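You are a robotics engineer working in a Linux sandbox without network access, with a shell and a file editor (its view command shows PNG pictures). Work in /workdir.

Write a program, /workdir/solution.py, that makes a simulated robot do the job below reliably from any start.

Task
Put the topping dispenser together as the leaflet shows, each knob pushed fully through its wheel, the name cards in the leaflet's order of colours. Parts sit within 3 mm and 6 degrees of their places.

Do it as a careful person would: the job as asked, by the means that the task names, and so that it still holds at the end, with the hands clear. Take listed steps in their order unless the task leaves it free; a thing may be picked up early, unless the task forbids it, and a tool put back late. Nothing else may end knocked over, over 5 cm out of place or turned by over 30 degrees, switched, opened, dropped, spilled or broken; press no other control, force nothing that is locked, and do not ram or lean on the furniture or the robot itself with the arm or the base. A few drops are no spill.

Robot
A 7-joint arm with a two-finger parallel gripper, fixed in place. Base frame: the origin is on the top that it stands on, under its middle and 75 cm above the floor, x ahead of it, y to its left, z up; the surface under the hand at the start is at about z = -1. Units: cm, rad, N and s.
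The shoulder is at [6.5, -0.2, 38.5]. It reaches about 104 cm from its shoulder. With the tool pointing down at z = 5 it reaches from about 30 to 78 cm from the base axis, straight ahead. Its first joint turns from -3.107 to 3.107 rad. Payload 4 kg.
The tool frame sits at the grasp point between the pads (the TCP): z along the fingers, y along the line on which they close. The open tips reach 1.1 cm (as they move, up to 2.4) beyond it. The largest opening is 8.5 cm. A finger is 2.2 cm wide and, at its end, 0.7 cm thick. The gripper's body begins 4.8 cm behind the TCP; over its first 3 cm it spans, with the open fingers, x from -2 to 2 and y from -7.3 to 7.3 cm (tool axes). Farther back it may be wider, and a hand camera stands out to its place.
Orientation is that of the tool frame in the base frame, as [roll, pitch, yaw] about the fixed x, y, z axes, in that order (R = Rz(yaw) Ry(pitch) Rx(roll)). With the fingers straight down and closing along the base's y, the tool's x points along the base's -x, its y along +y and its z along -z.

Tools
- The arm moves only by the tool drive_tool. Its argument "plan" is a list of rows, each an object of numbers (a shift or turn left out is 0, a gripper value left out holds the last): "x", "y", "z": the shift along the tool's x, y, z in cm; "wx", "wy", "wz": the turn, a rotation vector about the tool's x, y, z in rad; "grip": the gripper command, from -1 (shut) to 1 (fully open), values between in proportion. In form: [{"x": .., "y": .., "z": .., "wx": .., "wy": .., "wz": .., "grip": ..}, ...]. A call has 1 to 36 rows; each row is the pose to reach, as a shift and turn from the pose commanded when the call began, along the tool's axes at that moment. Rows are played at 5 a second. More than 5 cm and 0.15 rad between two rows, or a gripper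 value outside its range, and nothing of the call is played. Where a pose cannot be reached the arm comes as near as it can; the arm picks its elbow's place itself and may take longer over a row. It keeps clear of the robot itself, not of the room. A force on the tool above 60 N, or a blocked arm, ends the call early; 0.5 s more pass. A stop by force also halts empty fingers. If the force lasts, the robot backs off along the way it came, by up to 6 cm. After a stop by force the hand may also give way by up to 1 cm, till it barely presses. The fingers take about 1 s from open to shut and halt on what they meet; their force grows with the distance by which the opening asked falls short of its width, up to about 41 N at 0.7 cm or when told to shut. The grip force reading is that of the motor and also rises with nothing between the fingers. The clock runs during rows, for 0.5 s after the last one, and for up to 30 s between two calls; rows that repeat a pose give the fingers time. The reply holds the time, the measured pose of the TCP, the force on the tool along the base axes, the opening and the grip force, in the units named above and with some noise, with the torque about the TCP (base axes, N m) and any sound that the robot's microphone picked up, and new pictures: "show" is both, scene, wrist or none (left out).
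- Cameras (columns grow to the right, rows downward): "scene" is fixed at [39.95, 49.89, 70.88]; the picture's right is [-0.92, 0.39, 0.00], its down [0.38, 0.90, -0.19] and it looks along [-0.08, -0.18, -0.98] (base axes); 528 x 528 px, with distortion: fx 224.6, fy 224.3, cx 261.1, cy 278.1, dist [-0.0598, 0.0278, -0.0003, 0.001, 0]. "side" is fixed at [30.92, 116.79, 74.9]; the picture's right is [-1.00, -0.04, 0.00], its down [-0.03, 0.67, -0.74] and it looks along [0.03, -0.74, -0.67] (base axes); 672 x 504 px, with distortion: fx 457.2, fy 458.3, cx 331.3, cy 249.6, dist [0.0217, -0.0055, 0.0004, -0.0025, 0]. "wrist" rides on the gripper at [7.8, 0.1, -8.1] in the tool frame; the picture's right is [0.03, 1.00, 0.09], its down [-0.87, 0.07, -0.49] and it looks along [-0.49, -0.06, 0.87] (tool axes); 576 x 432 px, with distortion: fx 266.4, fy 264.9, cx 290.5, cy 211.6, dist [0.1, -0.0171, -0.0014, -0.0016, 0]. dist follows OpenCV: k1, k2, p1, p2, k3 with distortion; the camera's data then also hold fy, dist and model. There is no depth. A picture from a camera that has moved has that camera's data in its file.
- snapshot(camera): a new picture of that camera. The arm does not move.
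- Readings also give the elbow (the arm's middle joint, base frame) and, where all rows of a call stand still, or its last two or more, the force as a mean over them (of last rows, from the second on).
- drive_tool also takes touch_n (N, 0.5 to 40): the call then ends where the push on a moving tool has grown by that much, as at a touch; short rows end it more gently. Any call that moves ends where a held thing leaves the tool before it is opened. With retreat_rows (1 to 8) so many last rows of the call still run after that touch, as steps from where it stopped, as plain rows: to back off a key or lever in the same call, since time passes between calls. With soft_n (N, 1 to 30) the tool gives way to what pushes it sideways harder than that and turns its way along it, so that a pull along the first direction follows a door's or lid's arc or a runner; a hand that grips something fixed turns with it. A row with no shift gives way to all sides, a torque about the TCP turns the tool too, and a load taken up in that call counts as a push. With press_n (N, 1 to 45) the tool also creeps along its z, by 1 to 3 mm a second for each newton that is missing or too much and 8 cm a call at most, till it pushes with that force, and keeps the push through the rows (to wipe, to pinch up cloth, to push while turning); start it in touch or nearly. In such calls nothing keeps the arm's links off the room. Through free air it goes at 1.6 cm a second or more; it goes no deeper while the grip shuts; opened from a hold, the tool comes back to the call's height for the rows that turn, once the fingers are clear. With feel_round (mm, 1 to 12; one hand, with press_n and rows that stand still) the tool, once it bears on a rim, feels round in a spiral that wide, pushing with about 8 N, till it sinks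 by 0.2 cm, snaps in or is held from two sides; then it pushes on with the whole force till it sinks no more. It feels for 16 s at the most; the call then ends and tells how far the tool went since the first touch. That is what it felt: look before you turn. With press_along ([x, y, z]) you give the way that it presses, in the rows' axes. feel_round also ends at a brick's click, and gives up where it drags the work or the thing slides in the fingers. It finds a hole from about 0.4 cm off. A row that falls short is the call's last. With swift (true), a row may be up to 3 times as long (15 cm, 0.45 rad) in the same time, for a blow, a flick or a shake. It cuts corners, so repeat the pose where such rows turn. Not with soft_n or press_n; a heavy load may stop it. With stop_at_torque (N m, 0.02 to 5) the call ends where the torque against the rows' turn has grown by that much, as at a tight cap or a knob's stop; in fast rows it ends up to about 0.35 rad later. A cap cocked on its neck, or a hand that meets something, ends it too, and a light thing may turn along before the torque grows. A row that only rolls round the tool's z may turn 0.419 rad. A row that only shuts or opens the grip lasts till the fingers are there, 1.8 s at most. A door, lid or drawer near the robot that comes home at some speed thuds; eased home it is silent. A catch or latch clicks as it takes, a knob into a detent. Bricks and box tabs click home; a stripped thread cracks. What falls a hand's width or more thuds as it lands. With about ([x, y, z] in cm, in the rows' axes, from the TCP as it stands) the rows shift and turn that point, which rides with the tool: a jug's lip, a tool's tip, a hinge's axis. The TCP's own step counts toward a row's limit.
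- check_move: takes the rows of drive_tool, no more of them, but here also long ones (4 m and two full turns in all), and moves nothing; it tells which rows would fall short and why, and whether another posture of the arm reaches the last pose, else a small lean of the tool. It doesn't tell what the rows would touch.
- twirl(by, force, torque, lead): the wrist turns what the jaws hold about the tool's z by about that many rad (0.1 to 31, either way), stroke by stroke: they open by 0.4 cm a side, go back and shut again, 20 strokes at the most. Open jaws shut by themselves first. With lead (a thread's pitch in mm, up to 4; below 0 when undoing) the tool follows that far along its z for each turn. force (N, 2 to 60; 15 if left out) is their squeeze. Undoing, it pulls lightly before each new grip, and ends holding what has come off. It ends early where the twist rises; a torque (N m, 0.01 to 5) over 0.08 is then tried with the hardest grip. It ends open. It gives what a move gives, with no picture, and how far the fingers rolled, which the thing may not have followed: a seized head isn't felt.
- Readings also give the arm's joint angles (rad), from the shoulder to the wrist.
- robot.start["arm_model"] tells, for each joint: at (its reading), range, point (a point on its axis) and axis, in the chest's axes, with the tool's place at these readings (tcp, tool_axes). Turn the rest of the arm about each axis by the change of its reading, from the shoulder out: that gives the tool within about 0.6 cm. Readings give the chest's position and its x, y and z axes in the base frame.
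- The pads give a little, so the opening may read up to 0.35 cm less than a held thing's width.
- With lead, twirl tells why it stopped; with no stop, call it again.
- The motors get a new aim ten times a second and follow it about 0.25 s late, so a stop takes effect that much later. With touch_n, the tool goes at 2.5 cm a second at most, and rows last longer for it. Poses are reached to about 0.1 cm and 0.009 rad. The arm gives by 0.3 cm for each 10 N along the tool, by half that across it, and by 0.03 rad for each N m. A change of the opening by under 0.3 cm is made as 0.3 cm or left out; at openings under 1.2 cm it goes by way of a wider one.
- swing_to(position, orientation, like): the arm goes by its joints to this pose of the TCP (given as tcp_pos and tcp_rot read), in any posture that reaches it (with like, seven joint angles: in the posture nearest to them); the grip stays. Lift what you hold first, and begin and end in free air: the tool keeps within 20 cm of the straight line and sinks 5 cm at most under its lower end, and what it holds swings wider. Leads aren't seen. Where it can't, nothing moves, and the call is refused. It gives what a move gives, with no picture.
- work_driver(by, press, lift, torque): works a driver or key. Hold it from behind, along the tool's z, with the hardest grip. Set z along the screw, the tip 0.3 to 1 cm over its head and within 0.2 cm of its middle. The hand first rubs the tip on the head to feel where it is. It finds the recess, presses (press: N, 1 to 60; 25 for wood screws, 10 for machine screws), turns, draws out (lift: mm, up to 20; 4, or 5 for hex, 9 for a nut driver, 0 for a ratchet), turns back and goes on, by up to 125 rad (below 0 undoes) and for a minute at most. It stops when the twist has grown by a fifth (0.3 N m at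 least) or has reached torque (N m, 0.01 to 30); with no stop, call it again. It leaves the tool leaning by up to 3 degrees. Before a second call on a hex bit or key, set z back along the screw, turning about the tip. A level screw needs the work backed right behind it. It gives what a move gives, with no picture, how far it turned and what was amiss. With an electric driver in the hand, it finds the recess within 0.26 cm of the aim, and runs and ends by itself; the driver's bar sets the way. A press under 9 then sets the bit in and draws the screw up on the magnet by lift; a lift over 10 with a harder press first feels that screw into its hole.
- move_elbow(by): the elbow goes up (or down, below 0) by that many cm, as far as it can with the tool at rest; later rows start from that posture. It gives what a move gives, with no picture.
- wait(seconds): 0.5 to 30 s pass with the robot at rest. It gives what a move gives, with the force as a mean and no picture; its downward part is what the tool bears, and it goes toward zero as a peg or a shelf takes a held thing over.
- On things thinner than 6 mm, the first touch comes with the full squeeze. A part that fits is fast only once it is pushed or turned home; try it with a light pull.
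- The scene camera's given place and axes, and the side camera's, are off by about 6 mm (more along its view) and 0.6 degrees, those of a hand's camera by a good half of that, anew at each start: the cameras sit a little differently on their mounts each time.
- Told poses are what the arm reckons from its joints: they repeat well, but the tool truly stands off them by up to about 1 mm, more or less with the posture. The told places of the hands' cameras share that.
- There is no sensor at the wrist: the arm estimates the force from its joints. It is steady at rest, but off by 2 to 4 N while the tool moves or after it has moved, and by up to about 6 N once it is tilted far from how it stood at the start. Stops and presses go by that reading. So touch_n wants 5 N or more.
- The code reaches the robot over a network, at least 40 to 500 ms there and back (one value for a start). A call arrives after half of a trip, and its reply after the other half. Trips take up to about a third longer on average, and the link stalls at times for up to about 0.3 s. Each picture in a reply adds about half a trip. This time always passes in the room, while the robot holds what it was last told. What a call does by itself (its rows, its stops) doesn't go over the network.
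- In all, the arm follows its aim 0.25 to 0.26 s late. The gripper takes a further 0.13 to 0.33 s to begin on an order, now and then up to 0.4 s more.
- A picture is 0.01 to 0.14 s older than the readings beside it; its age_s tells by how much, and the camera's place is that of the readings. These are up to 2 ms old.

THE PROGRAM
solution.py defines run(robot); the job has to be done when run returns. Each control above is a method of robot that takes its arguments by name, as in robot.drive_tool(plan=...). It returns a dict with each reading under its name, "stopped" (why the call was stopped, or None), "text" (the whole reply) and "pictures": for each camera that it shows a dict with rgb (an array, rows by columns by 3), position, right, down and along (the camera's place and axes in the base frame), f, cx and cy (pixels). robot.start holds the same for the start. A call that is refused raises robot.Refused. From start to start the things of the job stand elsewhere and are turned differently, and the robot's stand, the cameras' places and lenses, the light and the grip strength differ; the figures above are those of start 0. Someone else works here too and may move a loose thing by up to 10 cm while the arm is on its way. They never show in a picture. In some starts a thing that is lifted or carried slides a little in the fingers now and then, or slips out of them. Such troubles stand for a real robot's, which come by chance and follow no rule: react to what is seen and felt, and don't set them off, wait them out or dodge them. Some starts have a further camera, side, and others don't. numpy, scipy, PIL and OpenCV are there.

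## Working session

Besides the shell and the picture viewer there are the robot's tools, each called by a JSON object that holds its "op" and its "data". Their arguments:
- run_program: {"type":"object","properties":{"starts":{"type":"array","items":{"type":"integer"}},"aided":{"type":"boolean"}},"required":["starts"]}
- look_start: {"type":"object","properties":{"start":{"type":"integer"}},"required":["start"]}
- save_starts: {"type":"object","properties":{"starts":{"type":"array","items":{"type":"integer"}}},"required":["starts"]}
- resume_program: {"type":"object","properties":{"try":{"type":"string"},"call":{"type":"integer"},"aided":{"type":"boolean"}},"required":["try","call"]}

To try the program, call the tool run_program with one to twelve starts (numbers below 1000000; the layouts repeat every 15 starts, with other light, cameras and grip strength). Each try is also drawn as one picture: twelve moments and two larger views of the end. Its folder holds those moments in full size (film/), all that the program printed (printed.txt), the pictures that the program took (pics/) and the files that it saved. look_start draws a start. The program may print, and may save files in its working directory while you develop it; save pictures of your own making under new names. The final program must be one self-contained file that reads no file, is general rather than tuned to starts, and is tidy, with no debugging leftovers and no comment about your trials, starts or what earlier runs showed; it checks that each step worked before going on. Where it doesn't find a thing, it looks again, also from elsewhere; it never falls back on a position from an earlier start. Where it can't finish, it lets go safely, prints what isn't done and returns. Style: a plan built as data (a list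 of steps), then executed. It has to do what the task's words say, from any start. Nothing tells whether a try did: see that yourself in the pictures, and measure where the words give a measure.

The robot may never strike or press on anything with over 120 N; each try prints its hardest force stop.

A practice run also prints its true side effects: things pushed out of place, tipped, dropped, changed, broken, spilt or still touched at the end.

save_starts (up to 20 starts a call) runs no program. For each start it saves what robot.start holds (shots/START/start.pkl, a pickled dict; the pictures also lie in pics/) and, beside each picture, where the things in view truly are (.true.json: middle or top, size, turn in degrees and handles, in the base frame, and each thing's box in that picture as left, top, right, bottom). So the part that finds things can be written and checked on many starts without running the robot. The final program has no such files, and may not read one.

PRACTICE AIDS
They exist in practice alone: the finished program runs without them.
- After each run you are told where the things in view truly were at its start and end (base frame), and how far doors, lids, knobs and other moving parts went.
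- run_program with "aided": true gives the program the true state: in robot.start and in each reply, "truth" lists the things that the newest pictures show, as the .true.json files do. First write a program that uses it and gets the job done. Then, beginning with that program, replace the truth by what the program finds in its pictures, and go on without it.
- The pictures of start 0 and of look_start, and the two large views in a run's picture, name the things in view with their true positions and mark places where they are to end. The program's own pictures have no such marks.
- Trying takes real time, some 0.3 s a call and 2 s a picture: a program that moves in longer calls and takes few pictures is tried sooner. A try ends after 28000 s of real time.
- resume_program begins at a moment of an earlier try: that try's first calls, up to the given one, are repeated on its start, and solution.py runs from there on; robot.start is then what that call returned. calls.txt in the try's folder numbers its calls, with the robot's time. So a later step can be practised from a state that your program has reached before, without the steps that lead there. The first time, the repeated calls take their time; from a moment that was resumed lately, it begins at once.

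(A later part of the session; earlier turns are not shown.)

```bash
cd /workdir; wc -l src/*.py dev/*.py; cat src/a_base.py src/b_shape.py
```

```text
  102 src/a_base.py
  101 src/b_shape.py
  111 src/c_parts.py
  242 src/d_view.py
  102 src/e_arm.py
  117 src/f_kinds.py
  123 src/g_bench.py
   36 dev/ba.py
   56 dev/geo.py
   33 dev/kin.py
   77 dev/lib.py
   14 dev/m1.py
   14 dev/m2.py
   13 dev/m3.py
   15 dev/m4.py
    9 dev/mont.py
   45 dev/mv.py
   33 dev/t1.py
   23 dev/t2.py
 1266 total
import functools
import itertools
import math
from dataclasses import dataclass, field

import cv2
import numpy as np
from scipy.spatial import ConvexHull
from scipy.spatial.distance import cdist
from scipy.spatial.transform import Rotation

# ----------------------------------------------------------------------------------------------
# Rigid transforms (4 x 4, cm)
# ----------------------------------------------------------------------------------------------

X, Y, Z = np.eye(3)
DEG = math.pi / 180


def rotation(vector):
    return cv2.Rodrigues(np.array(vector, float))[0]


def rotation_vector(matrix):
    return Rotation.from_matrix(matrix).as_rotvec()


def frame(position=(0, 0, 0), axes=None):
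    pose = np.eye(4)
    pose[:3, 3] = position
    if axes is not None:
        pose[:3, :3] = axes
    return pose


def shift(x=0.0, y=0.0, z=0.0):
    return frame((x, y, z))


def turn(axis, angle):
    return frame(axes=rotation(np.asarray(axis) * angle))


def inverse(pose):
    return frame(-pose[:3, :3].T @ pose[:3, 3], pose[:3, :3].T)


def apply(pose, points):
    return np.asarray(points, float) @ pose[:3, :3].T + pose[:3, 3]


def nudged(pose, step):
    """The pose after a small shift and turn along its own axes."""
    return pose @ frame(step[:3], rotation(step[3:]))


def difference(pose, other):
    """The shift and turn, along the axes of pose, that lead to other."""
    between = inverse(pose) @ other
    return np.r_[between[:3, 3], rotation_vector(between[:3, :3])]


def adjoint(pose):
    """Maps a small shift and turn along a pose's own axes to the same motion along its parent's."""
    axes = pose[:3, :3]
    return np.block([[axes, np.cross(pose[:3, 3], axes.T).T], [np.zeros((3, 3)), axes]])


def apart(pose, other):
    step = difference(pose, other)
    return np.linalg.norm(step[:3]), np.linalg.norm(step[3:])


def moved(pose, offset):
    return frame(pose[:3, 3] + offset, pose[:3, :3])


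def heading(pose):
    return math.atan2(pose[1, 0], pose[0, 0])


def wrapped(angle, period=2 * math.pi):
    return (angle + period / 2) % period - period / 2


def tilt(tool):
    """The angle between the fingers and straight down."""
    return math.acos(np.clip(-tool[2, 2], -1, 1))


def turns(axis, count):
    return [turn(axis, 2 * math.pi * k / count) for k in range(count)]


def unit(vector):
    return vector / np.maximum(np.linalg.norm(vector, axis=-1, keepdims=True), 1e-12)


def orthonormal(axes):
    left, _, right = np.linalg.svd(axes)
    return left @ right


# ----------------------------------------------------------------------------------------------
# Shapes: unions of convex pieces, each with its rough colour
# ----------------------------------------------------------------------------------------------

NOTHING, MATT, SHINY, CLEAR, VAGUE = range(5)


class Piece:
    """The convex hull of some corners. A clear piece tints what is behind it; a vague one only hides it."""

    def __init__(self, corners, colour=(0, 0, 0), finish=MATT):
        self.corners, self.colour, self.finish = np.array(corners, float), np.array(colour, float), finish
        planes = ConvexHull(self.corners).equations
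        self.planes = planes[np.unique(planes.round(4) + 0.0, axis=0, return_index=True)[1]]

    def edges(self):
        on_face = np.abs(self.corners @ self.planes[:, :3].T + self.planes[:, 3]) < 1e-4
        shared = on_face.astype(int) @ on_face.T
        return [(self.corners[i], self.corners[j]) for i, j in zip(*np.nonzero(np.triu(shared, 1) >= 2))]

    def placed(self, pose):
        return Piece(apply(pose, self.corners), self.colour, self.finish)


def span(extent):
    return (-extent, extent) if np.isscalar(extent) else extent


def box(x, y, z, *look, **kind):
    return Piece(list(itertools.product(span(x), span(y), span(z))), *look, **kind)


def loft(axis, sections, *look, **kind):
    """The hull of outlines that lie across the axis with that index, given as (outline, place) pairs."""
    return Piece([np.insert(np.array(point, float), axis, place) for outline, place in sections for point in outline],
                 *look, **kind)


def prism(outline, axis, extent, *look, **kind):
    return loft(axis, [(outline, end) for end in span(extent)], *look, **kind)


def polygon(radius, sides):
    angles = np.arange(sides) * 2 * math.pi / sides
    return radius * np.c_[np.cos(angles), np.sin(angles)]


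def rounded(half_x, half_y, radius):
    return [(arc + (half_x - radius, half_y - radius)) * signs
            for signs in itertools.product((1, -1), (1, -1)) for arc in polygon(radius, 8)[:3]]


def turned(pieces, axis, count):
    return [piece.placed(pose) for pose in turns(axis, count) for piece in pieces]


def mirrored(pieces, *axes):
    for axis in axes:
        pieces = pieces + [piece.placed(frame(axes=np.eye(3) - 2 * np.outer(axis, axis))) for piece in pieces]
    return pieces


class Shape:
    """Pieces, with points along their edges."""

    def __init__(self, pieces, spacing=1.0):
        self.pieces = pieces
        self.corners = np.vstack([piece.corners for piece in pieces])
        self.low, self.high = self.corners.min(0), self.corners.max(0)
        self.middle, self.radius = (self.low + self.high) / 2, np.linalg.norm(self.high - self.low) / 2
        self.planes = np.vstack([piece.planes for piece in pieces]).astype(np.float32)
        self.first = np.cumsum([0] + [len(piece.planes) for piece in pieces[:-1]])
        self.colours = np.array([piece.colour for piece in pieces])
        self.finishes = np.array([piece.finish for piece in pieces])
        points, tangents = [np.zeros((0, 3))], [np.zeros((0, 3))]
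        for a, b in (edge for piece in pieces if piece.finish != VAGUE for edge in piece.edges()):
            count = int(np.linalg.norm(b - a) / spacing + 0.75)
            points.append(a + np.outer((np.arange(count) + 0.5) / max(count, 1), b - a))
            tangents.append(np.tile(unit(b - a), (count, 1)))
        points = np.vstack(points)
        keep = self.distance(points) > -0.02
        self.points, self.tangents = points[keep], np.vstack(tangents)[keep]

    def distance(self, points):
        """A lower bound of each point's distance from the shape, below 0 inside it."""
        heights = self.planes[:, :3] @ points.astype(np.float32).T + self.planes[:, 3:]
        return np.maximum.reduceat(heights, self.first).min(0)

    def cast(self, origin, rays):
        """For each ray the range of its first solid hit, the piece and normal there, and that of a clear hit."""
        rate = self.planes[:, :3] @ rays.astype(np.float32).T + np.float32(1e-9)
        reach = -(self.planes[:, :3] @ origin + self.planes[:, 3]).astype(np.float32)[:, None] / rate
        entries = np.where(rate < 0, reach, -np.inf)
        enter = np.maximum.reduceat(entries, self.first)
        leave = np.minimum.reduceat(np.where(rate > 0, reach, np.inf), self.first)
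        ranges = np.where((enter < leave) & (enter > 0), enter, np.inf)
        veil = ranges[self.finishes == CLEAR].min(0, initial=np.inf)
        ranges[self.finishes == CLEAR] = np.inf
        nearest = ranges.min(0)
        return nearest, ranges.argmin(0), self.planes[(entries == nearest).argmax(0), :3], veil
```

```bash
cd /workdir; cat src/c_parts.py src/d_view.py
```

```text
# ----------------------------------------------------------------------------------------------
# The things of the job. Each stands on z = 0 of its own frame, or has its axis along y.
# In the stand's frame the origin is under the middle hole and the front is towards -y.
# ----------------------------------------------------------------------------------------------

TABLE, TINT = np.array([0.66, 0.78, 0.68]), np.array([0.38, 0.49, 0.48])
BLACK, DARK, GREY = (0.07, 0.07, 0.07), (0.29, 0.29, 0.31), (0.7, 0.71, 0.75)
STEEL, WHITE, GLASS = (0.82, 0.82, 0.85), (0.9, 0.89, 0.88), (0.56, 0.65, 0.7)
RED, BLUE = (0.75, 0.2, 0.15), (0.42, 0.57, 0.75)
CARD_COLOURS = {"orange": (0.9, 0.55, 0.25), "purple": (0.6, 0.3, 0.75), "teal": (0.25, 0.65, 0.65)}

PITCH, STAND_TOP, RAIL_TOP, SLOT_Y = 10.5, 8.6, 7.85, -6.45
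CHUTE_TOP, SPIGOT, AXLE_HEIGHT = 6.6, 1.6, 5.1
HOPPER_TOP, COLLAR_DEPTH, LIP = 11.5, 0.7, 0.8
KNOB_TIP, KNOB_SHOULDER, KNOB_HEAD = 4.35, -1.35, -3.38
LEAFLET_PAGE = turn(X, 60 * DEG)
LEAFLET_STRIPS = [(4.8, 2.0, 0), (10.5, 2.0, 0), (16.2, 2.0, 0)]


def stand_shape():
    def strip(y, z, half_gap, *look):
        return mirrored([box((PITCH + half_gap, 17), y, z, *look), box((half_gap, PITCH - half_gap), y, z, *look)], X)

    top, rail, slot = (7.8, STAND_TOP), (6.2, RAIL_TOP), (SLOT_Y - 0.28, SLOT_Y + 0.28)
    return Shape([box(17, (-7.2, 4.6), (0, 0.4), BLACK), box(15.2, (3.2, 4.6), (0.4, 7.8), DARK)]
                 + mirrored([box((15.2, 17), (-5.55, 4.6), (0.4, 7.8), DARK)], X)
                 + mirrored([box(17, (1.7, 4.6), top, DARK)], Y) + strip(1.7, top, 2.2, DARK)
                 + [box(17, (-7.2, slot[0]), rail, STEEL, SHINY), box(17, (slot[1], -4.6), rail, STEEL, SHINY),
                    box(17, slot, (6.2, 6.5), BLACK)] + strip(slot, rail, 2.95, STEEL, SHINY), 0.5)


def catcher_shape():
    sides = [box(14.2, (5.3, 5.6), (0, 1.6), WHITE), box((14.55, 14.85), 4.95, (0, 1.6), WHITE)]
    return Shape([prism(rounded(14.8, 5.55, 0.8), 2, (0, 0.25), WHITE)] + mirrored(sides[:1], Y)
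                 + mirrored(sides[1:], X), 0.6)


def chute_shape():
    walls = (SPIGOT, CHUTE_TOP)
    cheek = prism([(2.42, 3), (2.42, 6.3), (1.5, 6.3), (0.86, 5.4), (0.86, 3)], 1, (2.0, 2.5), GREY)
    return Shape(mirrored([box((2.5, 2.8), 2.8, walls, GREY)], X) + mirrored([cheek], X, Y)
                 + mirrored([box(2.5, (2.5, 2.8), walls, GREY), box(0.86, (2.0, 2.5), (3, 4.24), GREY)], Y)
                 + [box(2.5, 2.5, (SPIGOT, 2), (0.35, 0.35, 0.37)), box(1.7, 1.2, (2, 2.01), BLACK),
                    box(2.1, 1.6, (0, SPIGOT), GREY)], 0.3)


def wheel_shape():
    return Shape([prism(polygon(0.84, 12), 1, 2.4, RED), prism(polygon(0.52, 6), 1, 2.41, BLACK)]
                 + turned([box((0.7, 2.3), 1.85, 0.11, RED)], Y, 6), 0.3)


def knob_shape():
    shaft = [(polygon(0.5, 6), KNOB_SHOULDER), (polygon(0.5, 6), KNOB_TIP - 0.7), (polygon(0.23, 6), KNOB_TIP)]
    return Shape([prism(polygon(1.62, 24), 1, (-4.35, -2.4), (0.17, 0.17, 0.17)), loft(1, shaft, STEEL, SHINY),
                  prism(polygon(0.68, 12), 1, (-2.4, KNOB_SHOULDER), (0.17, 0.17, 0.17))], 0.2)


def hopper_shape():
    funnel = [([(-3.23, 3.23), (3.23, 3.23), (2.4, 2.4), (-2.4, 2.4)], 1.15),
              ([(-4.3, 4.3), (4.3, 4.3), (4, 4), (-4, 4)], 3.5)]
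    return Shape(turned([loft(2, funnel, finish=CLEAR), box(4.0, (4.0, 4.3), (3.5, HOPPER_TOP - 0.03), finish=CLEAR),
                         box(3.9, (4.0, 4.3), (HOPPER_TOP - 0.02, HOPPER_TOP), GLASS),
                         box(3.23, (2.9, 3.23), (0, COLLAR_DEPTH), BLACK),
                         box(3.23, (2.4, 3.23), (COLLAR_DEPTH, 1.14), BLACK)], Z, 4), 0.4)


def lid_shape():
    return Shape([prism(rounded(4.4, 4.4, 0.6), 2, (LIP, 1.3), DARK), box(3.9, 3.9, (0, LIP), DARK),
                  prism(polygon(1.2, 12), 2, (1.3, 3.1), DARK), prism(polygon(1.08, 12), 2, (3.1, 3.3), STEEL)], 0.4)


def card_shape(colour):
    return Shape([box(2.8, 0.2, (0, 3.4), colour)], 0.2)


def tray_shape():
    return Shape([box(11.5, (-12.2, -1), (0, 0.6), BLUE), box(11.5, 1, (0, 1.7), BLUE),
                  box(10.5, (-4.9, -4), (0.6, 1.8), BLUE)], 0.8)


def on_leaflet(pieces):
    return [piece.placed(LEAFLET_PAGE) for piece in pieces]


def leaflet_shape(x=20.7, y=(0, 30.2)):
    return Shape(on_leaflet([box(x, y, (-0.2, 0), WHITE, SHINY), box((1.3, 19.7), (3.1, 8), (0, 0.01), DARK)]), 0.8)


def tip_reach(opening):
    """How far the fingertips stand beyond the TCP."""
    return 1.1 + math.sqrt(32.66 - (opening / 2 - 0.62) ** 2) - math.sqrt(32.66 - (4.25 - 0.62) ** 2)


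def fingers(opening):
    tip, half = tip_reach(opening), opening / 2
    pad = [(x * side, tip - z) for side in (-1, 1) for x, z in ((1.1, 3.75), (1.1, 0.45), (0.65, 0))]
    back = [(half + 0.65, tip - 0.4), (half + 1.35, tip - 1.1), (half + 1.35, tip - 4), (half + 0.65, tip - 4)]
    link = [(half - 0.1, tip - 3.8), (half + 1.4, tip - 3.8), (half + 3.1, tip - 4.6), (6.3 + half / 4.25, -7.5),
            (6.3 + half / 4.25, -9.5), (0.3, -9.5)]
    return mirrored([prism(pad, 1, (half, half + 0.65), (0.2, 0.2, 0.2)), prism(back, 0, 1.1, finish=VAGUE),
                     prism(link, 0, 2, finish=VAGUE)], Y) + [box(2, 4, (-11, -4.8), finish=VAGUE)]


@functools.lru_cache(maxsize=None)
def hand_shape(opening):
    """The fingers, the gripper's body, its cameras and the wrist."""
    return Shape([Piece(piece.corners) for piece in fingers(opening)]
                 + [prism(polygon(4.0, 8), 2, (-16, -8.8)), prism(polygon(5.0, 8), 2, (-35, -16)),
                    box((3, 10.3), 1.8, (-12.5, -8.3)), box((3.5, 8), 4.6, (-17.5, -14.3)),
                    box((-5.3, -2.9), 2, (-12.6, -8.8))], 1.2)

# ----------------------------------------------------------------------------------------------
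# Pictures, and finding shapes in them
# ----------------------------------------------------------------------------------------------

class Camera:
    """A camera's error of mounting: its true pose is its told pose times pose."""

    def __init__(self):
        self.pose = np.eye(4)


class Body:
    """A shape at a pose, which is given in the frame of what it rides on, else in the base frame."""

    def __init__(self, shape, pose, on=None):
        self.shape, self.pose, self.on = shape, pose, on

    @property
    def place(self):
        return self.pose if self.on is None else self.on.place @ self.pose


def told_pose(picture):
    return frame(picture["position"], orthonormal(np.array([picture["right"], picture["down"], picture["along"]]).T))


class View:
    def __init__(self, picture, camera, riders=()):
        self.told, self.camera, self.riders = told_pose(picture), camera, list(riders)
        self.focal = np.array([picture["f"], picture.get("fy", picture["f"])])
        self.centre = np.array([picture["cx"], picture["cy"]])
        self.dist = np.array(picture.get("dist", np.zeros(5)), float)
        self.rgb = np.ascontiguousarray(picture["rgb"], np.uint8)
        self.size = np.array(self.rgb.shape[1::-1])

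    @property
    def pose(self):
        return self.told @ self.camera.pose

    def levelled(self):
        """The picture, scaled so that the commonest bright greenish colour becomes the table's."""
        colours = cv2.blur(self.rgb, (5, 5))[::6, ::6].reshape(-1, 3) + 1.0
        logs = np.log(colours)
        features = np.c_[logs[:, 1] / 0.2, (logs[:, 1] - logs[:, 0]) / 0.03, (logs[:, 1] - logs[:, 2]) / 0.03]
        weights = np.clip(logs[:, 1] - logs[:, 0], 1e-3, 0.1) * colours[:, 1] ** 2
        nearness = np.exp(-0.5 * cdist(features[::13], features, "sqeuclidean")) * weights
        likeliest = nearness[nearness.sum(1).argmax()]
        return cv2.GaussianBlur(self.rgb * np.float32(TABLE * likeliest.sum() / (likeliest @ colours)), (0, 0), 0.8)

    def pixels(self, local):
        """Where points given in the camera's frame show; far outside if they don't."""
        depth = np.maximum(local[..., 2], 1e-3)
        x, y = local[..., 0] / depth, local[..., 1] / depth
        r2 = x * x + y * y
        k1, k2, p1, p2, k3 = self.dist
        gain = 1 + r2 * (k1 + r2 * (k2 + r2 * k3))
        bent = np.stack([x * gain + 2 * p1 * x * y + p2 * (r2 + 2 * x * x),
                         y * gain + p1 * (r2 + 2 * y * y) + 2 * p2 * x * y], -1)
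        return np.where((r2 < 2.6)[..., None], bent * self.focal + self.centre, -1000.0)

    def project(self, points):
        return self.pixels(apply(inverse(self.pose), points))

    def shows(self, pixels, margin=3):
        return ((pixels >= margin) & (pixels < self.size - 1 - margin)).all(-1)

    def trace(self, rays, bodies):
        """The range, expected colour and finish of what lies along rays (base frame)."""
        eye = self.pose[:3, 3]
        ranges, veils, colours = np.full(len(rays), 1e3), np.full(len(rays), 1e3), np.tile(TABLE, (len(rays), 1))
        finishes = np.full(len(rays), NOTHING)
        for body in bodies:
            pose, shape = body.place, body.shape
            towards = apply(pose, shape.middle) - eye
            near = np.flatnonzero(towards @ towards - np.maximum(rays @ towards, 0) ** 2 < shape.radius ** 2)
            if len(near):
                reach, piece, normal, veil = shape.cast(apply(inverse(pose), eye), rays[near] @ pose[:3, :3])
                first = reach < ranges[near]
                light = 0.55 + 0.45 * np.clip(normal[first] @ pose[2, :3], 0, 1)
                hit, piece = near[first], piece[first]
                ranges[hit], finishes[hit] = reach[first], shape.finishes[piece]
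                colours[hit] = shape.colours[piece] * light[:, None]
                veils[near] = np.minimum(veils[near], veil)
        tinted = veils < ranges
        colours[tinted] = 0.4 * colours[tinted] + 0.6 * TINT
        return ranges, colours, np.where(tinted & (finishes == NOTHING), CLEAR, finishes)

    def expect(self, points, bodies):
        """The colour and finish that should show in line with a grid of points."""
        _, colours, finishes = self.trace(unit(points.reshape(-1, 3) - self.pose[:3, 3]), bodies)
        return colours.reshape(points.shape).astype(np.float32), finishes.reshape(points.shape[:-1])


def sample(image, pixels):
    pixels = pixels.astype(np.float32)
    return cv2.remap(image, pixels[..., 0], pixels[..., 1], cv2.INTER_LINEAR, borderMode=cv2.BORDER_REPLICATE)


def vivid(colours):
    """Colours with their hue stressed, since shade changes it less than brightness."""
    return 2.5 * colours - 1.5 * colours.mean(-1, keepdims=True)


def matches(view, body, yaws, slide, others):
    """Turns a body about the vertical and slides it by up to slide cm; returns the best (score, pose) pairs."""
    cell = max(0.28, body.shape.radius / 24)
    rim, room = round(1.0 / cell), math.ceil(slide / cell)
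    ticks = np.arange(-room - rim - int(body.shape.radius / cell), room + rim + int(body.shape.radius / cell) + 1) * cell
    middle = apply(body.place, body.shape.middle)
    points = middle + np.stack([*np.meshgrid(ticks, ticks), np.zeros((len(ticks),) * 2)], -1)
    pixels = view.project(points)
    known, finishes = view.expect(points, list(others) + view.riders)
    seen = vivid(sample(view.levelled, pixels) - known)
    seen[(finishes == VAGUE) | ~view.shows(pixels)] = 0
    seen += np.random.default_rng(0).normal(0, 0.03, seen.shape).astype(np.float32)
    best, best_yaw = np.zeros((2 * room + 1,) * 2, np.float32), np.zeros((2 * room + 1,) * 2)
    for yaw in yaws:
        trial = Body(body.shape, frame(middle) @ turn(Z, yaw) @ moved(body.place, -middle))
        colours, finishes = view.expect(points[room:-room, room:-room], [trial])
        mask = cv2.dilate(np.uint8(finishes != NOTHING), np.ones((2 * rim + 1,) * 2, np.uint8))
        left, top, width, height = cv2.boundingRect(mask)
        cut = np.s_[top:top + height, left:left + width]
        score = cv2.matchTemplate(seen[top:top + height + 2 * room, left:left + width + 2 * room],
                                  vivid(cv2.GaussianBlur(colours, (0, 0), 0.7))[cut], cv2.TM_CCOEFF_NORMED,
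                                  mask=mask[cut])
        best_yaw[score > best] = yaw
        best = np.fmax(best, score)
    peaks = np.argwhere((best == cv2.dilate(best, np.ones((9, 9), np.uint8))) & (best > 0.3))
    return [(float(best[row, column]), frame(middle + ((column - room) * cell, (row - room) * cell, 0))
             @ turn(Z, best_yaw[row, column]) @ moved(body.place, -middle)) for row, column in peaks]


class Outline:
    """The edge points of a body that a view should show, with the colour step expected at each."""

    def __init__(self, view, body, others, most=400):
        self.view, self.body = view, body
        self.points, self.tangents = body.shape.points, body.shape.tangents
        local, pixels, normals = self.locate()
        inside = np.flatnonzero(view.shows(pixels))
        local, normals = local[inside], normals[inside]
        across = np.c_[normals, np.zeros(len(local))] * local[:, 2:] * 0.6 / view.focal[0]
        rays = unit(np.vstack([local + across, local - across])) @ view.pose[:3, :3].T
        scene = [body] + [other for other in [*others, *view.riders] if other is not body]
        ranges, colours, finishes = (np.stack(np.split(part, 2)) for part in view.trace(rays, scene))
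        step = colours[0] - colours[1]
        contrast, shiny = np.linalg.norm(vivid(step), axis=1), (finishes == SHINY).any(0)
        unhidden = ranges.min(0, initial=1e3) > 0.988 * np.linalg.norm(local, axis=1) - 0.05
        keep = np.flatnonzero(unhidden & (finishes != VAGUE).all(0) & (contrast > np.where(shiny, 0.1, 0.2)))
        if len(keep) > most:
            keep = keep[np.linspace(0, len(keep) - 1, most).astype(int)]
        self.points, self.tangents, self.step = self.points[inside[keep]], self.tangents[inside[keep]], unit(step[keep])
        self.either_way = (shiny & (contrast < 0.7))[keep]

    def locate(self):
        to_camera = inverse(self.view.pose) @ self.body.place
        local = apply(to_camera, self.points)
        pixels = self.view.pixels(local)
        along = unit(self.view.pixels(local + 0.01 * self.tangents @ to_camera[:3, :3].T) - pixels)
        return local, pixels, along[:, ::-1] * (1, -1)

    def search(self, reach):
        """Finds for each point the likeliest step within reach (pixels); sets found and strength."""
        _, pixels, normals = self.locate()
        offsets = np.arange(-reach - 2, reach + 2.01, 0.5)
        spots = pixels[:, None] + offsets[:, None] * normals[:, None]
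        profile = sum(sample(self.view.rgb, spots + slide * normals[:, None, ::-1] * (1, -1)).astype(np.float32)
                      for slide in (-1, 0, 1)) / 3
        slope = cv2.filter2D(profile, -1, np.array([[-1, -3, -3, 0, 3, 3, 1]]) / 12.0)[:, 3:-3]
        slope = np.where(self.either_way[:, None], np.linalg.norm(slope, axis=2) - 1.5,
                         np.einsum("nkc,nc->nk", slope, self.step))
        offsets = offsets[4:-4]
        before, here, after = slope[:, :-2], slope[:, 1:-1], slope[:, 2:]
        merit = np.where((here > before) & (here >= after) & (here > 3), np.sqrt(np.abs(here)), 0)
        best = (merit * np.exp(-0.5 * (offsets / (0.7 * reach)) ** 2)).argmax(1)
        rows = np.arange(len(pixels))
        before, here, after = before[rows, best], here[rows, best], after[rows, best]
        offset = offsets[best] + 0.25 * (before - after) / np.minimum(before - 2 * here + after, -1e-6)
        self.strength = np.where(merit[rows, best] > 0, np.minimum(here / 12, 1), 0)
        self.found = pixels + np.where(self.strength > 0, offset, 0)[:, None] * normals

    def residuals(self):
        """Misses in pixels, and their derivatives by the body's pose and by the camera's."""
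        local, pixels, normals = self.locate()
        flat = local[:, :2] / local[:, 2:]
        gain = self.view.focal[0] / local[:, 2:] * (1 + 2 * self.view.dist[0] * (flat ** 2).sum(1, keepdims=True))
        by_local = gain * np.c_[normals, -(normals * flat).sum(1)]
        by_point = by_local @ (inverse(self.view.pose) @ self.body.place)[:3, :3]
        return (((self.found - pixels) * normals).sum(1), np.c_[by_point, np.cross(self.points, by_point)],
                -np.c_[by_local, np.cross(local, by_local)])

    def agreement(self):
        """How many points lie on an edge of the picture."""
        self.search(2)
        return float((np.minimum(2 * self.strength, 1) * (np.abs(self.residuals()[0]) < 1.2)).sum())


class Belief:
    """Where a body or camera is thought to be, and by how much it may be off, along and about some frame's axes."""

    def __init__(self, thing, cm, degrees, about=None):
        self.thing, self.pose = thing, thing.pose
        spread = np.r_[np.broadcast_to(cm, 3), np.broadcast_to(degrees, 3) * DEG]
        self.root = (np.eye(6) if about is None else adjoint(inverse(about) @ thing.pose)) / spread[:, None]


def fit(sightings, beliefs, others=(), reaches=(8, 4, 2.5, 2)):
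    """Moves the things of the beliefs till the bodies' edges meet those in the views.

    sightings: pairs of a view and a body. Returns the share of edge points that agree.
    """
    slots = {id(belief.thing): slice(6 * k, 6 * k + 6) for k, belief in enumerate(beliefs)}
    outlines = []
    for stage, reach in enumerate(reaches):
        if stage in (0, len(reaches) - 2):
            outlines = [Outline(view, body, others) for view, body in sightings]
            outlines = [outline for outline in outlines if len(outline.points)]
        for outline in outlines:
            outline.search(reach)
        for _ in range(2):
            normal, pull = np.zeros((6 * len(beliefs),) * 2), np.zeros(6 * len(beliefs))
            for belief in beliefs:
                slot, information = slots[id(belief.thing)], belief.root.T @ belief.root
                normal[slot, slot] += information
                pull[slot] += information @ difference(belief.thing.pose, belief.pose)
            for outline in outlines:
                miss, by_body, by_camera = outline.residuals()
                jacobian = np.zeros((len(miss), len(pull)))
                by_carrier = by_body @ adjoint(inverse(outline.body.pose))
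                for thing, part in ((outline.body, by_body), (outline.body.on, by_carrier),
                                    (outline.view.camera, by_camera)):
                    if id(thing) in slots:
                        jacobian[:, slots[id(thing)]] = part
                weight = 0.3 * outline.strength / (1 + (miss / (0.35 * reach)) ** 2)
                normal += jacobian.T @ (jacobian * weight[:, None])
                pull += jacobian.T @ (miss * weight)
            step = np.linalg.solve(normal, pull)
            for belief in beliefs:
                belief.thing.pose = nudged(belief.thing.pose, step[slots[id(belief.thing)]])
    return sum(outline.agreement() for outline in outlines) / (sum(len(outline.points) for outline in outlines) + 10)
```

```bash
cd /workdir; cat src/e_arm.py src/f_kinds.py src/g_bench.py
```

```text
# ----------------------------------------------------------------------------------------------
# The arm
# ----------------------------------------------------------------------------------------------

SHOULDER = np.array([6.0, 0.0, 38.5])
UPPER_ARM, FOREARM, WRIST_TO_TCP = 42.1, 31.4, 30.95
FULL_OPENING = 8.5
POINTING_DOWN = turn(X, math.pi)


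class Trouble(Exception):
    """Something didn't go as planned; the step is tried again."""


class Dropped(Trouble):
    pass


def joints_for(pose):
    """Joints 1, 2, 4, 5, 6 and 7 for a tool pose with the elbow up, or None beyond their ranges."""
    out = pose[:3, 3] - WRIST_TO_TCP * pose[:3, 2] - SHOULDER
    stretch = np.linalg.norm(out)
    if not 25.3 < stretch < 72.9 or math.hypot(*out[:2]) < 14:
        return None
    base = math.atan2(out[1], out[0])
    elbow = math.acos((stretch ** 2 - UPPER_ARM ** 2 - FOREARM ** 2) / (2 * UPPER_ARM * FOREARM))
    lift = math.acos(out[2] / stretch) - math.atan2(FOREARM * math.sin(elbow), UPPER_ARM + FOREARM * math.cos(elbow))
    wrist = rotation(-Y * (lift + elbow)) @ rotation(-Z * base) @ pose[:3, :3] * (-1, -1, 1)
    joints = np.array([base, lift, elbow, -math.atan2(wrist[1, 2], wrist[0, 2]), math.acos(min(wrist[2, 2], 1)),
                       -math.atan2(wrist[2, 1], -wrist[2, 0])])
    return joints if abs(base) < 2.5 and abs(joints[3]) < 1.6 and 0.25 < joints[4] < 1.95 else None


def pose_for(joints):
    base, lift, elbow, roll, bend, spin = joints
    return (frame(SHOULDER) @ turn(Z, base) @ turn(Y, lift) @ shift(z=UPPER_ARM) @ turn(Y, elbow) @ shift(z=FOREARM)
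            @ turn(Z, -roll) @ turn(Y, bend) @ turn(Z, math.pi - spin) @ shift(z=WRIST_TO_TCP))


def strain(joints):
    """How near a posture is to the ends of the joints' ranges."""
    return (max(abs(joints[5]) - 2.3, 0) * 2.5 + max(0.5 - joints[2], 0) * 2 + max(joints[2] - 2.35, 0) * 4
            + max(joints[4] - 1.75, 0) * 3 + max(0.5 - joints[4], 0) * 3)


def steps_between(pose, goal, longest):
    """Poses along the straight way to a goal, no further apart than a row may be."""
    step = difference(pose, goal)
    count = math.ceil(max(np.linalg.norm(step[:3]) / longest, np.linalg.norm(step[3:]) / 0.14, 1))
    return [nudged(pose, step * (k + 1) / count) for k in range(count)]


class Arm:
    def __init__(self, robot):
        self.robot, self.grip = robot, 1.0
        self.note(robot.start)

    def note(self, reply):
        self.pose = frame(reply["tcp_pos"], Rotation.from_euler("xyz", reply["tcp_rot"]).as_matrix())
        self.opening, self.joints = reply["gripper_width"], np.array(reply["joint angles"])
        self.stopped, self.reply = reply["stopped"], reply
        if "left the tool" in (self.stopped or ""):
            raise Dropped("it slipped out of the fingers")

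    def follow(self, way, longest=4.5, rest=0, **options):
        """Drives through the poses of a way and rests for some rows. False if it was stopped."""
        poses = [self.pose]
        for goal in way:
            poses += steps_between(poses[-1], goal, longest)
        poses = poses[1:] + poses[-1:] * rest
        while poses:
            rows = [difference(self.pose, pose) for pose in poses[:36]]
            rows = list(itertools.takewhile(lambda row: np.linalg.norm(row[3:]) < 2.9, rows))
            plan = [dict(zip(("x", "y", "z", "wx", "wy", "wz"), map(float, row)), grip=self.grip) for row in rows]
            self.note(self.robot.drive_tool(plan=plan, **options))
            if self.stopped:
                return False
            reached, poses = poses[len(rows) - 1], poses[len(rows):]
            if apart(self.pose, reached)[0] > 2.5:
                return False
            poses = steps_between(self.pose, poses[0], longest) + poses[1:] if poses else []
        return True

    def open_to(self, cm):
        """Sets the opening that the next rows ask for."""
        self.grip = float(np.clip(2 * cm / FULL_OPENING - 1, -1, 1))

    def set_opening(self, cm):
        self.open_to(cm)
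        self.note(self.robot.drive_tool(plan=[dict(grip=self.grip)] * 2))

    def posture(self):
        """The joints of the present pose as if the elbow were up, wound as the wrist truly is."""
        joints = joints_for(self.pose)
        if joints is not None:
            joints[5] = self.joints[6] + wrapped(joints[5] - self.joints[6])
        return joints

    def raise_elbow(self):
        if abs(self.joints[2]) > 0.5:
            self.note(self.robot.move_elbow(by=20.0))

# ----------------------------------------------------------------------------------------------
# How each kind of thing lies, is taken and goes in
# ----------------------------------------------------------------------------------------------

@dataclass(eq=False)
class Grasp:
    pose: np.ndarray  # of the tool, in the thing's frame
    width: float  # on which the fingers close
    opening: float  # with which they come
    cost: float


def pinches(contact, across, width, opening, depth, leans, copies=(np.eye(4),), cost=0.0):
    """Grasps that close along across on a contact, which then lies depth behind the fingertips.

    The fingers point down, leaned about the line on which they close by each of the leans (degrees).
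    """
    grasps = []
    for lean, side, copy in itertools.product(leans, (1, -1), copies):
        along = rotation(across * lean * DEG) @ -Z
        pose = frame(contact - (tip_reach(width) - depth) * along, np.c_[np.cross(side * across, along), side * across, along])
        grasps.append(Grasp(copy @ pose, width, opening, cost))
    return grasps


def lying(shape, *attitudes):
    """Each attitude, raised so that the shape rests on z = 0."""
    return [moved(attitude, -Z * apply(attitude, shape.corners)[:, 2].min()) for attitude in attitudes]


def both(first, second):
    return [a @ b for a in first for b in second]


@dataclass(eq=False)
class Kind:
    name: str
    shape: Shape
    hull: Shape  # what others keep clear of
    yaws: range  # degrees at which a search tries it
    rests: list = field(default_factory=lambda: [np.eye(4)])  # how it can lie on the table; the usual way first
    sign: Shape = None  # what a search looks for, if not all of it
    lookalikes: list = field(default_factory=lambda: [np.eye(4)])  # turns that a search doesn't tell apart
    twins: list = field(default_factory=lambda: [np.eye(4)])  # turns that leave it as it is
    margin: float = 0.4
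    grasps: list = ()
    host: "Kind" = None
    seat: tuple = (0, 0, 0)  # its place in the host's frame
    way_in: tuple = (0, 0, 0)  # from where it is let go to where it is just free of the host
    short: tuple = (0, 0, 0)  # from its place to where it is let go; the rest is a push
    pushes: list = ()  # tool poses at which the shut fingers touch it for that push


def make_kinds():
    quarter, half = math.pi / 2, math.pi
    every_lean, upright = range(-180, 180, 15), np.eye(4)
    stand = Kind("stand", stand_shape(), Shape([box(17, 4.6, (0, STAND_TOP)), box(17, (-7.2, 0), (6.2, RAIL_TOP)),
                                                box(17, (-7.2, 0), (0, 0.4))]), range(0, 360, 8), margin=0.15)
    tray = Kind("tray", tray_shape(), tray_shape(), range(0, 360, 10), margin=0.0)
    leaflet = Kind("leaflet", leaflet_shape(), Shape([prism([(0, 0), (15, 26.3), (20, 26.3), (20, 0)], 0, 20.7)], 2),
                   range(0, 360, 8), sign=leaflet_shape((0, 20.7), (0, 9.5)), margin=1.0)

    catcher = Kind("crumb catcher", catcher_shape(), Shape([box(14.85, 5.6, (0, 1.6))]), range(0, 180, 6),
                   twins=turns(Z, 2), grasps=pinches(-5.45 * Y + 1.15 * Z, Y, 0.3, 2.4, 0.6, [0], turns(Z, 2)),
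                   host=stand, seat=(0, -2.55, 0.4), short=(0, -4.9, 0.15), way_in=(0, -5.4, 0),
                   pushes=pinches(-6.35 * Y + 0.75 * Z, X, 0, 0, 0, [24, 32]))

    shape = chute_shape()
    walls = mirrored([box((2.5, 2.8), 2.8, (SPIGOT, CHUTE_TOP))], X) + mirrored([box(2.5, (2, 2.8), (SPIGOT, 6.3)),
                                                                               box(2.5, (2.5, 2.8), (6.3, CHUTE_TOP))], Y)
    chute = Kind("chute", shape, Shape(walls + [box(2.1, 1.6, (0, SPIGOT))]), range(0, 360, 15),
                 lying(shape, upright, turn(X, quarter), turn(X, half)), lookalikes=turns(Z, 4)[:2], twins=turns(Z, 2),
                 grasps=pinches(4.5 * Z, X, 5.6, 7.2, 1.2, every_lean, turns(Z, 4)[:2]),
                 host=stand, seat=(0, 0, STAND_TOP - SPIGOT), way_in=(0, 0, SPIGOT))

    shape = wheel_shape()
    wheel = Kind("wheel", shape, Shape([prism(polygon(2.3, 6), 1, 1.85), box(0.8, 2.4, 0.8)]), range(0, 180, 20),
                 lying(shape, upright, turn(X, quarter)), twins=both(turns(Z, 2), turns(Y, 6)),
                 grasps=pinches(1.95 * Z, X, 2.45, 4.0, 0.65, range(-30, 31, 10), turns(Y, 6))
                 + pinches(0 * Z, Y, 4.8, 6.4, 0.9, every_lean, cost=1.0),
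                 host=chute, seat=(0, 0, AXLE_HEIGHT), way_in=(0, 0, 3.6))

    shape = knob_shape()
    knob = Kind("knob", shape, Shape([prism(polygon(1.7, 8), 1, (-4.35, -2.4)), box(0.5, (-2.4, KNOB_TIP), 0.5)]),
                range(0, 360, 12), lying(shape, turn(X, -11 * DEG), turn(X, quarter)), twins=turns(Y, 6), margin=0.2,
                grasps=pinches(KNOB_HEAD * Y + 1.3 * Z, Y, 1.95, 3.1, 0.5, [0], turns(Y, 36)),
                host=chute, seat=(0, -2.8 - KNOB_SHOULDER, AXLE_HEIGHT), short=(0, -1.0, 0), way_in=(0, -4.7, 0),
                pushes=pinches(-5.35 * Y, X, 0, 0, 0.3, [10, 20, 30]))

    shape = hopper_shape()
    hopper = Kind("hopper", shape, Shape([box(3.25, 3.25, (0, 2)), box(4.3, 4.3, (2, HOPPER_TOP))]), range(0, 360, 15),
                  lying(shape, upright, turn(X, quarter), turn(X, half)), twins=turns(Z, 4), margin=0.3,
                  grasps=pinches(-4.15 * Y + 10 * Z, Y, 0.3, 2.6, 1.5, range(-60, 61, 10), turns(Z, 4)),
                  host=chute, seat=(0, 0, CHUTE_TOP - COLLAR_DEPTH), way_in=(0, 0, COLLAR_DEPTH))

    shape = lid_shape()
    lid = Kind("lid", shape, Shape([box(4.4, 4.4, (0, 1.3)), box(1.2, 1.2, (1.3, 3.3))]), range(0, 360, 15),
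               lying(shape, upright, turn(X, half - 24 * DEG)), twins=turns(Z, 4),
               grasps=pinches(2.7 * Z, X, 2.4, 4.4, 0.85, range(-20, 21, 10), turns(Z, 24)[:12]),
               host=hopper, seat=(0, 0, HOPPER_TOP - LIP), way_in=(0, 0, LIP))

    cards = {}
    for colour, rgb in CARD_COLOURS.items():
        shape = card_shape(rgb)
        cards[colour] = Kind(colour + " card", shape, card_shape(rgb), range(0, 360, 12),
                             lying(shape, upright, turn(X, quarter)), twins=turns(Z, 2), margin=0.1,
                             grasps=pinches(2.75 * Z, X, 5.6, 6.4, 0.7, range(-60, 61, 5)),
                             host=stand, seat=(0, SLOT_Y, RAIL_TOP - 1.3), way_in=(0, 0, 1.3))
    return stand, tray, leaflet, catcher, chute, wheel, knob, hopper, lid, cards


STAND, TRAY, LEAFLET, CATCHER, CHUTE, WHEEL, KNOB, HOPPER, LID, CARDS = make_kinds()
ROBOT_PIECES = [box((-10, 12.5), (-12.5, 21.7), (-2, 11)), prism(polygon(5.2, 8) + SHOULDER[:2], 2, (11, 33)),
                prism(polygon(3.5, 8) + (-4.5, 17.2), 2, (11, 90))]
ROBOT = Kind("robot", Shape([Piece(piece.corners, finish=VAGUE) for piece in ROBOT_PIECES]), Shape(ROBOT_PIECES, 2),
             range(0), margin=0.8)

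# ----------------------------------------------------------------------------------------------
# What is known to be on the table
# ----------------------------------------------------------------------------------------------

class Part(Body):
    def __init__(self, kind, pose):
        super().__init__(kind.shape, pose)
        self.kind, self.bay = kind, None


class Room:
    """The hulls that the hand and what it holds have to keep clear of."""

    def __init__(self, parts, table):
        self.table, self.first = table, []
        planes, points = [], []
        for part in parts:
            hull, place, margin = part.kind.hull, part.place, part.kind.margin if part.bay is None else 0.0
            normals = hull.planes[:, :3] @ place[:3, :3].T
            self.first += list(hull.first + sum(map(len, planes)))
            planes.append(np.c_[normals, hull.planes[:, 3] - normals @ place[:3, 3] - margin])
            spots = apply(place, np.vstack([hull.points, hull.corners]))
            points.append(np.c_[spots, np.full(len(spots), margin)])
        self.planes, self.points = np.vstack(planes).astype(np.float32), np.vstack(points)

    def distance(self, points):
        heights = self.planes[:, :3] @ points.astype(np.float32).T + self.planes[:, 3:]
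        return np.minimum(np.maximum.reduceat(heights, self.first).min(0), points[:, 2] - self.table)

    def gap(self, pose, shape):
        """The least room round a shape at a pose."""
        local = apply(inverse(pose), self.points[:, :3])
        near = ((local > shape.low - 3) & (local < shape.high + 3)).all(1)
        return min(self.distance(apply(pose, np.vstack([shape.points, shape.corners]))).min(),
                   (shape.distance(local[near]) - self.points[near, 3]).min(initial=3.0))


def upright_frame(pose):
    return frame(pose[:3, 3])


class Bench:
    """The things on the table, as the pictures have shown them."""

    SURE = 0.45

    def __init__(self):
        self.parts, self.stand, self.table = [Part(ROBOT, np.eye(4))], None, -1.0

    def of(self, kind):
        return [part for part in self.parts if part.kind is kind]

    def loose(self, kind):
        return [part for part in self.of(kind) if part.on is None]

    def fitted(self, kind, bay):
        return next((part for part in self.of(kind) if part.bay == bay), None)

    def room(self, *leave_out):
        return Room([part for part in self.parts if part not in leave_out], self.table)

    def tiles(self, x, y, size):
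        """The middles of squares that cover a stretch of the table, given in the stand's frame."""
        ticks = [np.linspace(low + size / 2, high - size / 2, math.ceil((high - low) / size)) for low, high in (x, y)]
        return apply(self.stand.pose, [(a, b, 0) for a, b in itertools.product(*ticks)])

    def best_views(self, views, point, count):
        """The views that show a point nearest and clear of the fingers."""
        def badness(view):
            pixel = view.project(point)
            return np.linalg.norm(view.pose[:3, 3] - point) * (2 if pixel[1] > 0.58 * view.size[1] else 1) \
                * (1 if view.shows(pixel, 45) else 1.5)

        return sorted((view for view in views if view.shows(view.project(point), 12)), key=badness)[:count]

    def settle(self, part, views, cm=1.0, degrees=10, height=0.15, reaches=(8, 4, 2.5, 2)):
        """Fits a loose part to some views, trying the turns that look alike. Returns how well it agrees."""
        views = self.best_views(views, apply(part.pose, part.shape.middle), 3)
        start, outcomes = part.pose, []
        for lookalike in part.kind.lookalikes:
            part.pose = start @ lookalike
            lean = 3 if part.kind is KNOB else 0.5
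            belief = Belief(part, (cm, cm, height), (lean, lean, degrees), upright_frame(part.pose))
            outcomes.append((fit([(view, part) for view in views], [belief], self.parts, reaches), part.pose))
        agreement, part.pose = max(outcomes, key=lambda outcome: outcome[0])
        return agreement

    def overlaps(self, part):
        middle = apply(part.place, part.kind.hull.middle)
        return any(np.linalg.norm(apply(other.place, other.kind.hull.middle) - middle) < 2.2
                   or other.kind.hull.distance(apply(inverse(other.place), [middle]))[0] < 0
                   for other in self.parts if other is not part and other.kind is not TRAY)

    def search(self, kind, views, spots, slide, rests=None, count=1, height=0.15):
        """Looks for things of a kind round some spots, and adds up to count of them."""
        sign, candidates = kind.sign or kind.shape, []
        for spot, rest in itertools.product(spots, rests or kind.rests[:1]):
            body = Body(sign, moved(rest, (*(spot - apply(rest, sign.middle))[:2], self.table)))
            for view in self.best_views(views, apply(body.pose, sign.middle), 2 if kind is HOPPER else 1):
                candidates += matches(view, body, distinct_yaws(kind, rest), slide, self.parts)
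        tried, found = [], []
        for likeness, pose in sorted(candidates, key=lambda candidate: -candidate[0]):
            part = Part(kind, pose)
            if len(tried) < 5 + 4 * count and not self.overlaps(part) and \
                    all(np.linalg.norm(pose[:3, 3] - other[:3, 3]) > 0.7 or abs(pose[2, :3] @ other[2, :3]) < 0.9
                        for other in tried):
                tried.append(pose)
                found.append((self.settle(part, views, height=height), likeness, part))
        added = []
        for agreement, likeness, part in sorted(found, key=lambda entry: -entry[0] * entry[1]):
            if agreement > self.SURE and len(added) < count and not self.overlaps(part):
                part.merit = agreement, likeness
                added.append(part)
                self.parts.append(part)
        return added


def distinct_yaws(kind, rest):
    """The kind's yaws, without those at which it would look as at an earlier one."""
    repeats = [rotation_vector((rest @ twin @ inverse(rest))[:3, :3]) for twin in both(kind.twins, kind.lookalikes)]
    period = min([abs(w[2]) for w in repeats if abs(w[2]) > 0.1 and math.hypot(*w[:2]) < 0.01] + [2 * math.pi])
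    return [yaw * DEG for yaw in kind.yaws if yaw * DEG < period - 0.01]
```

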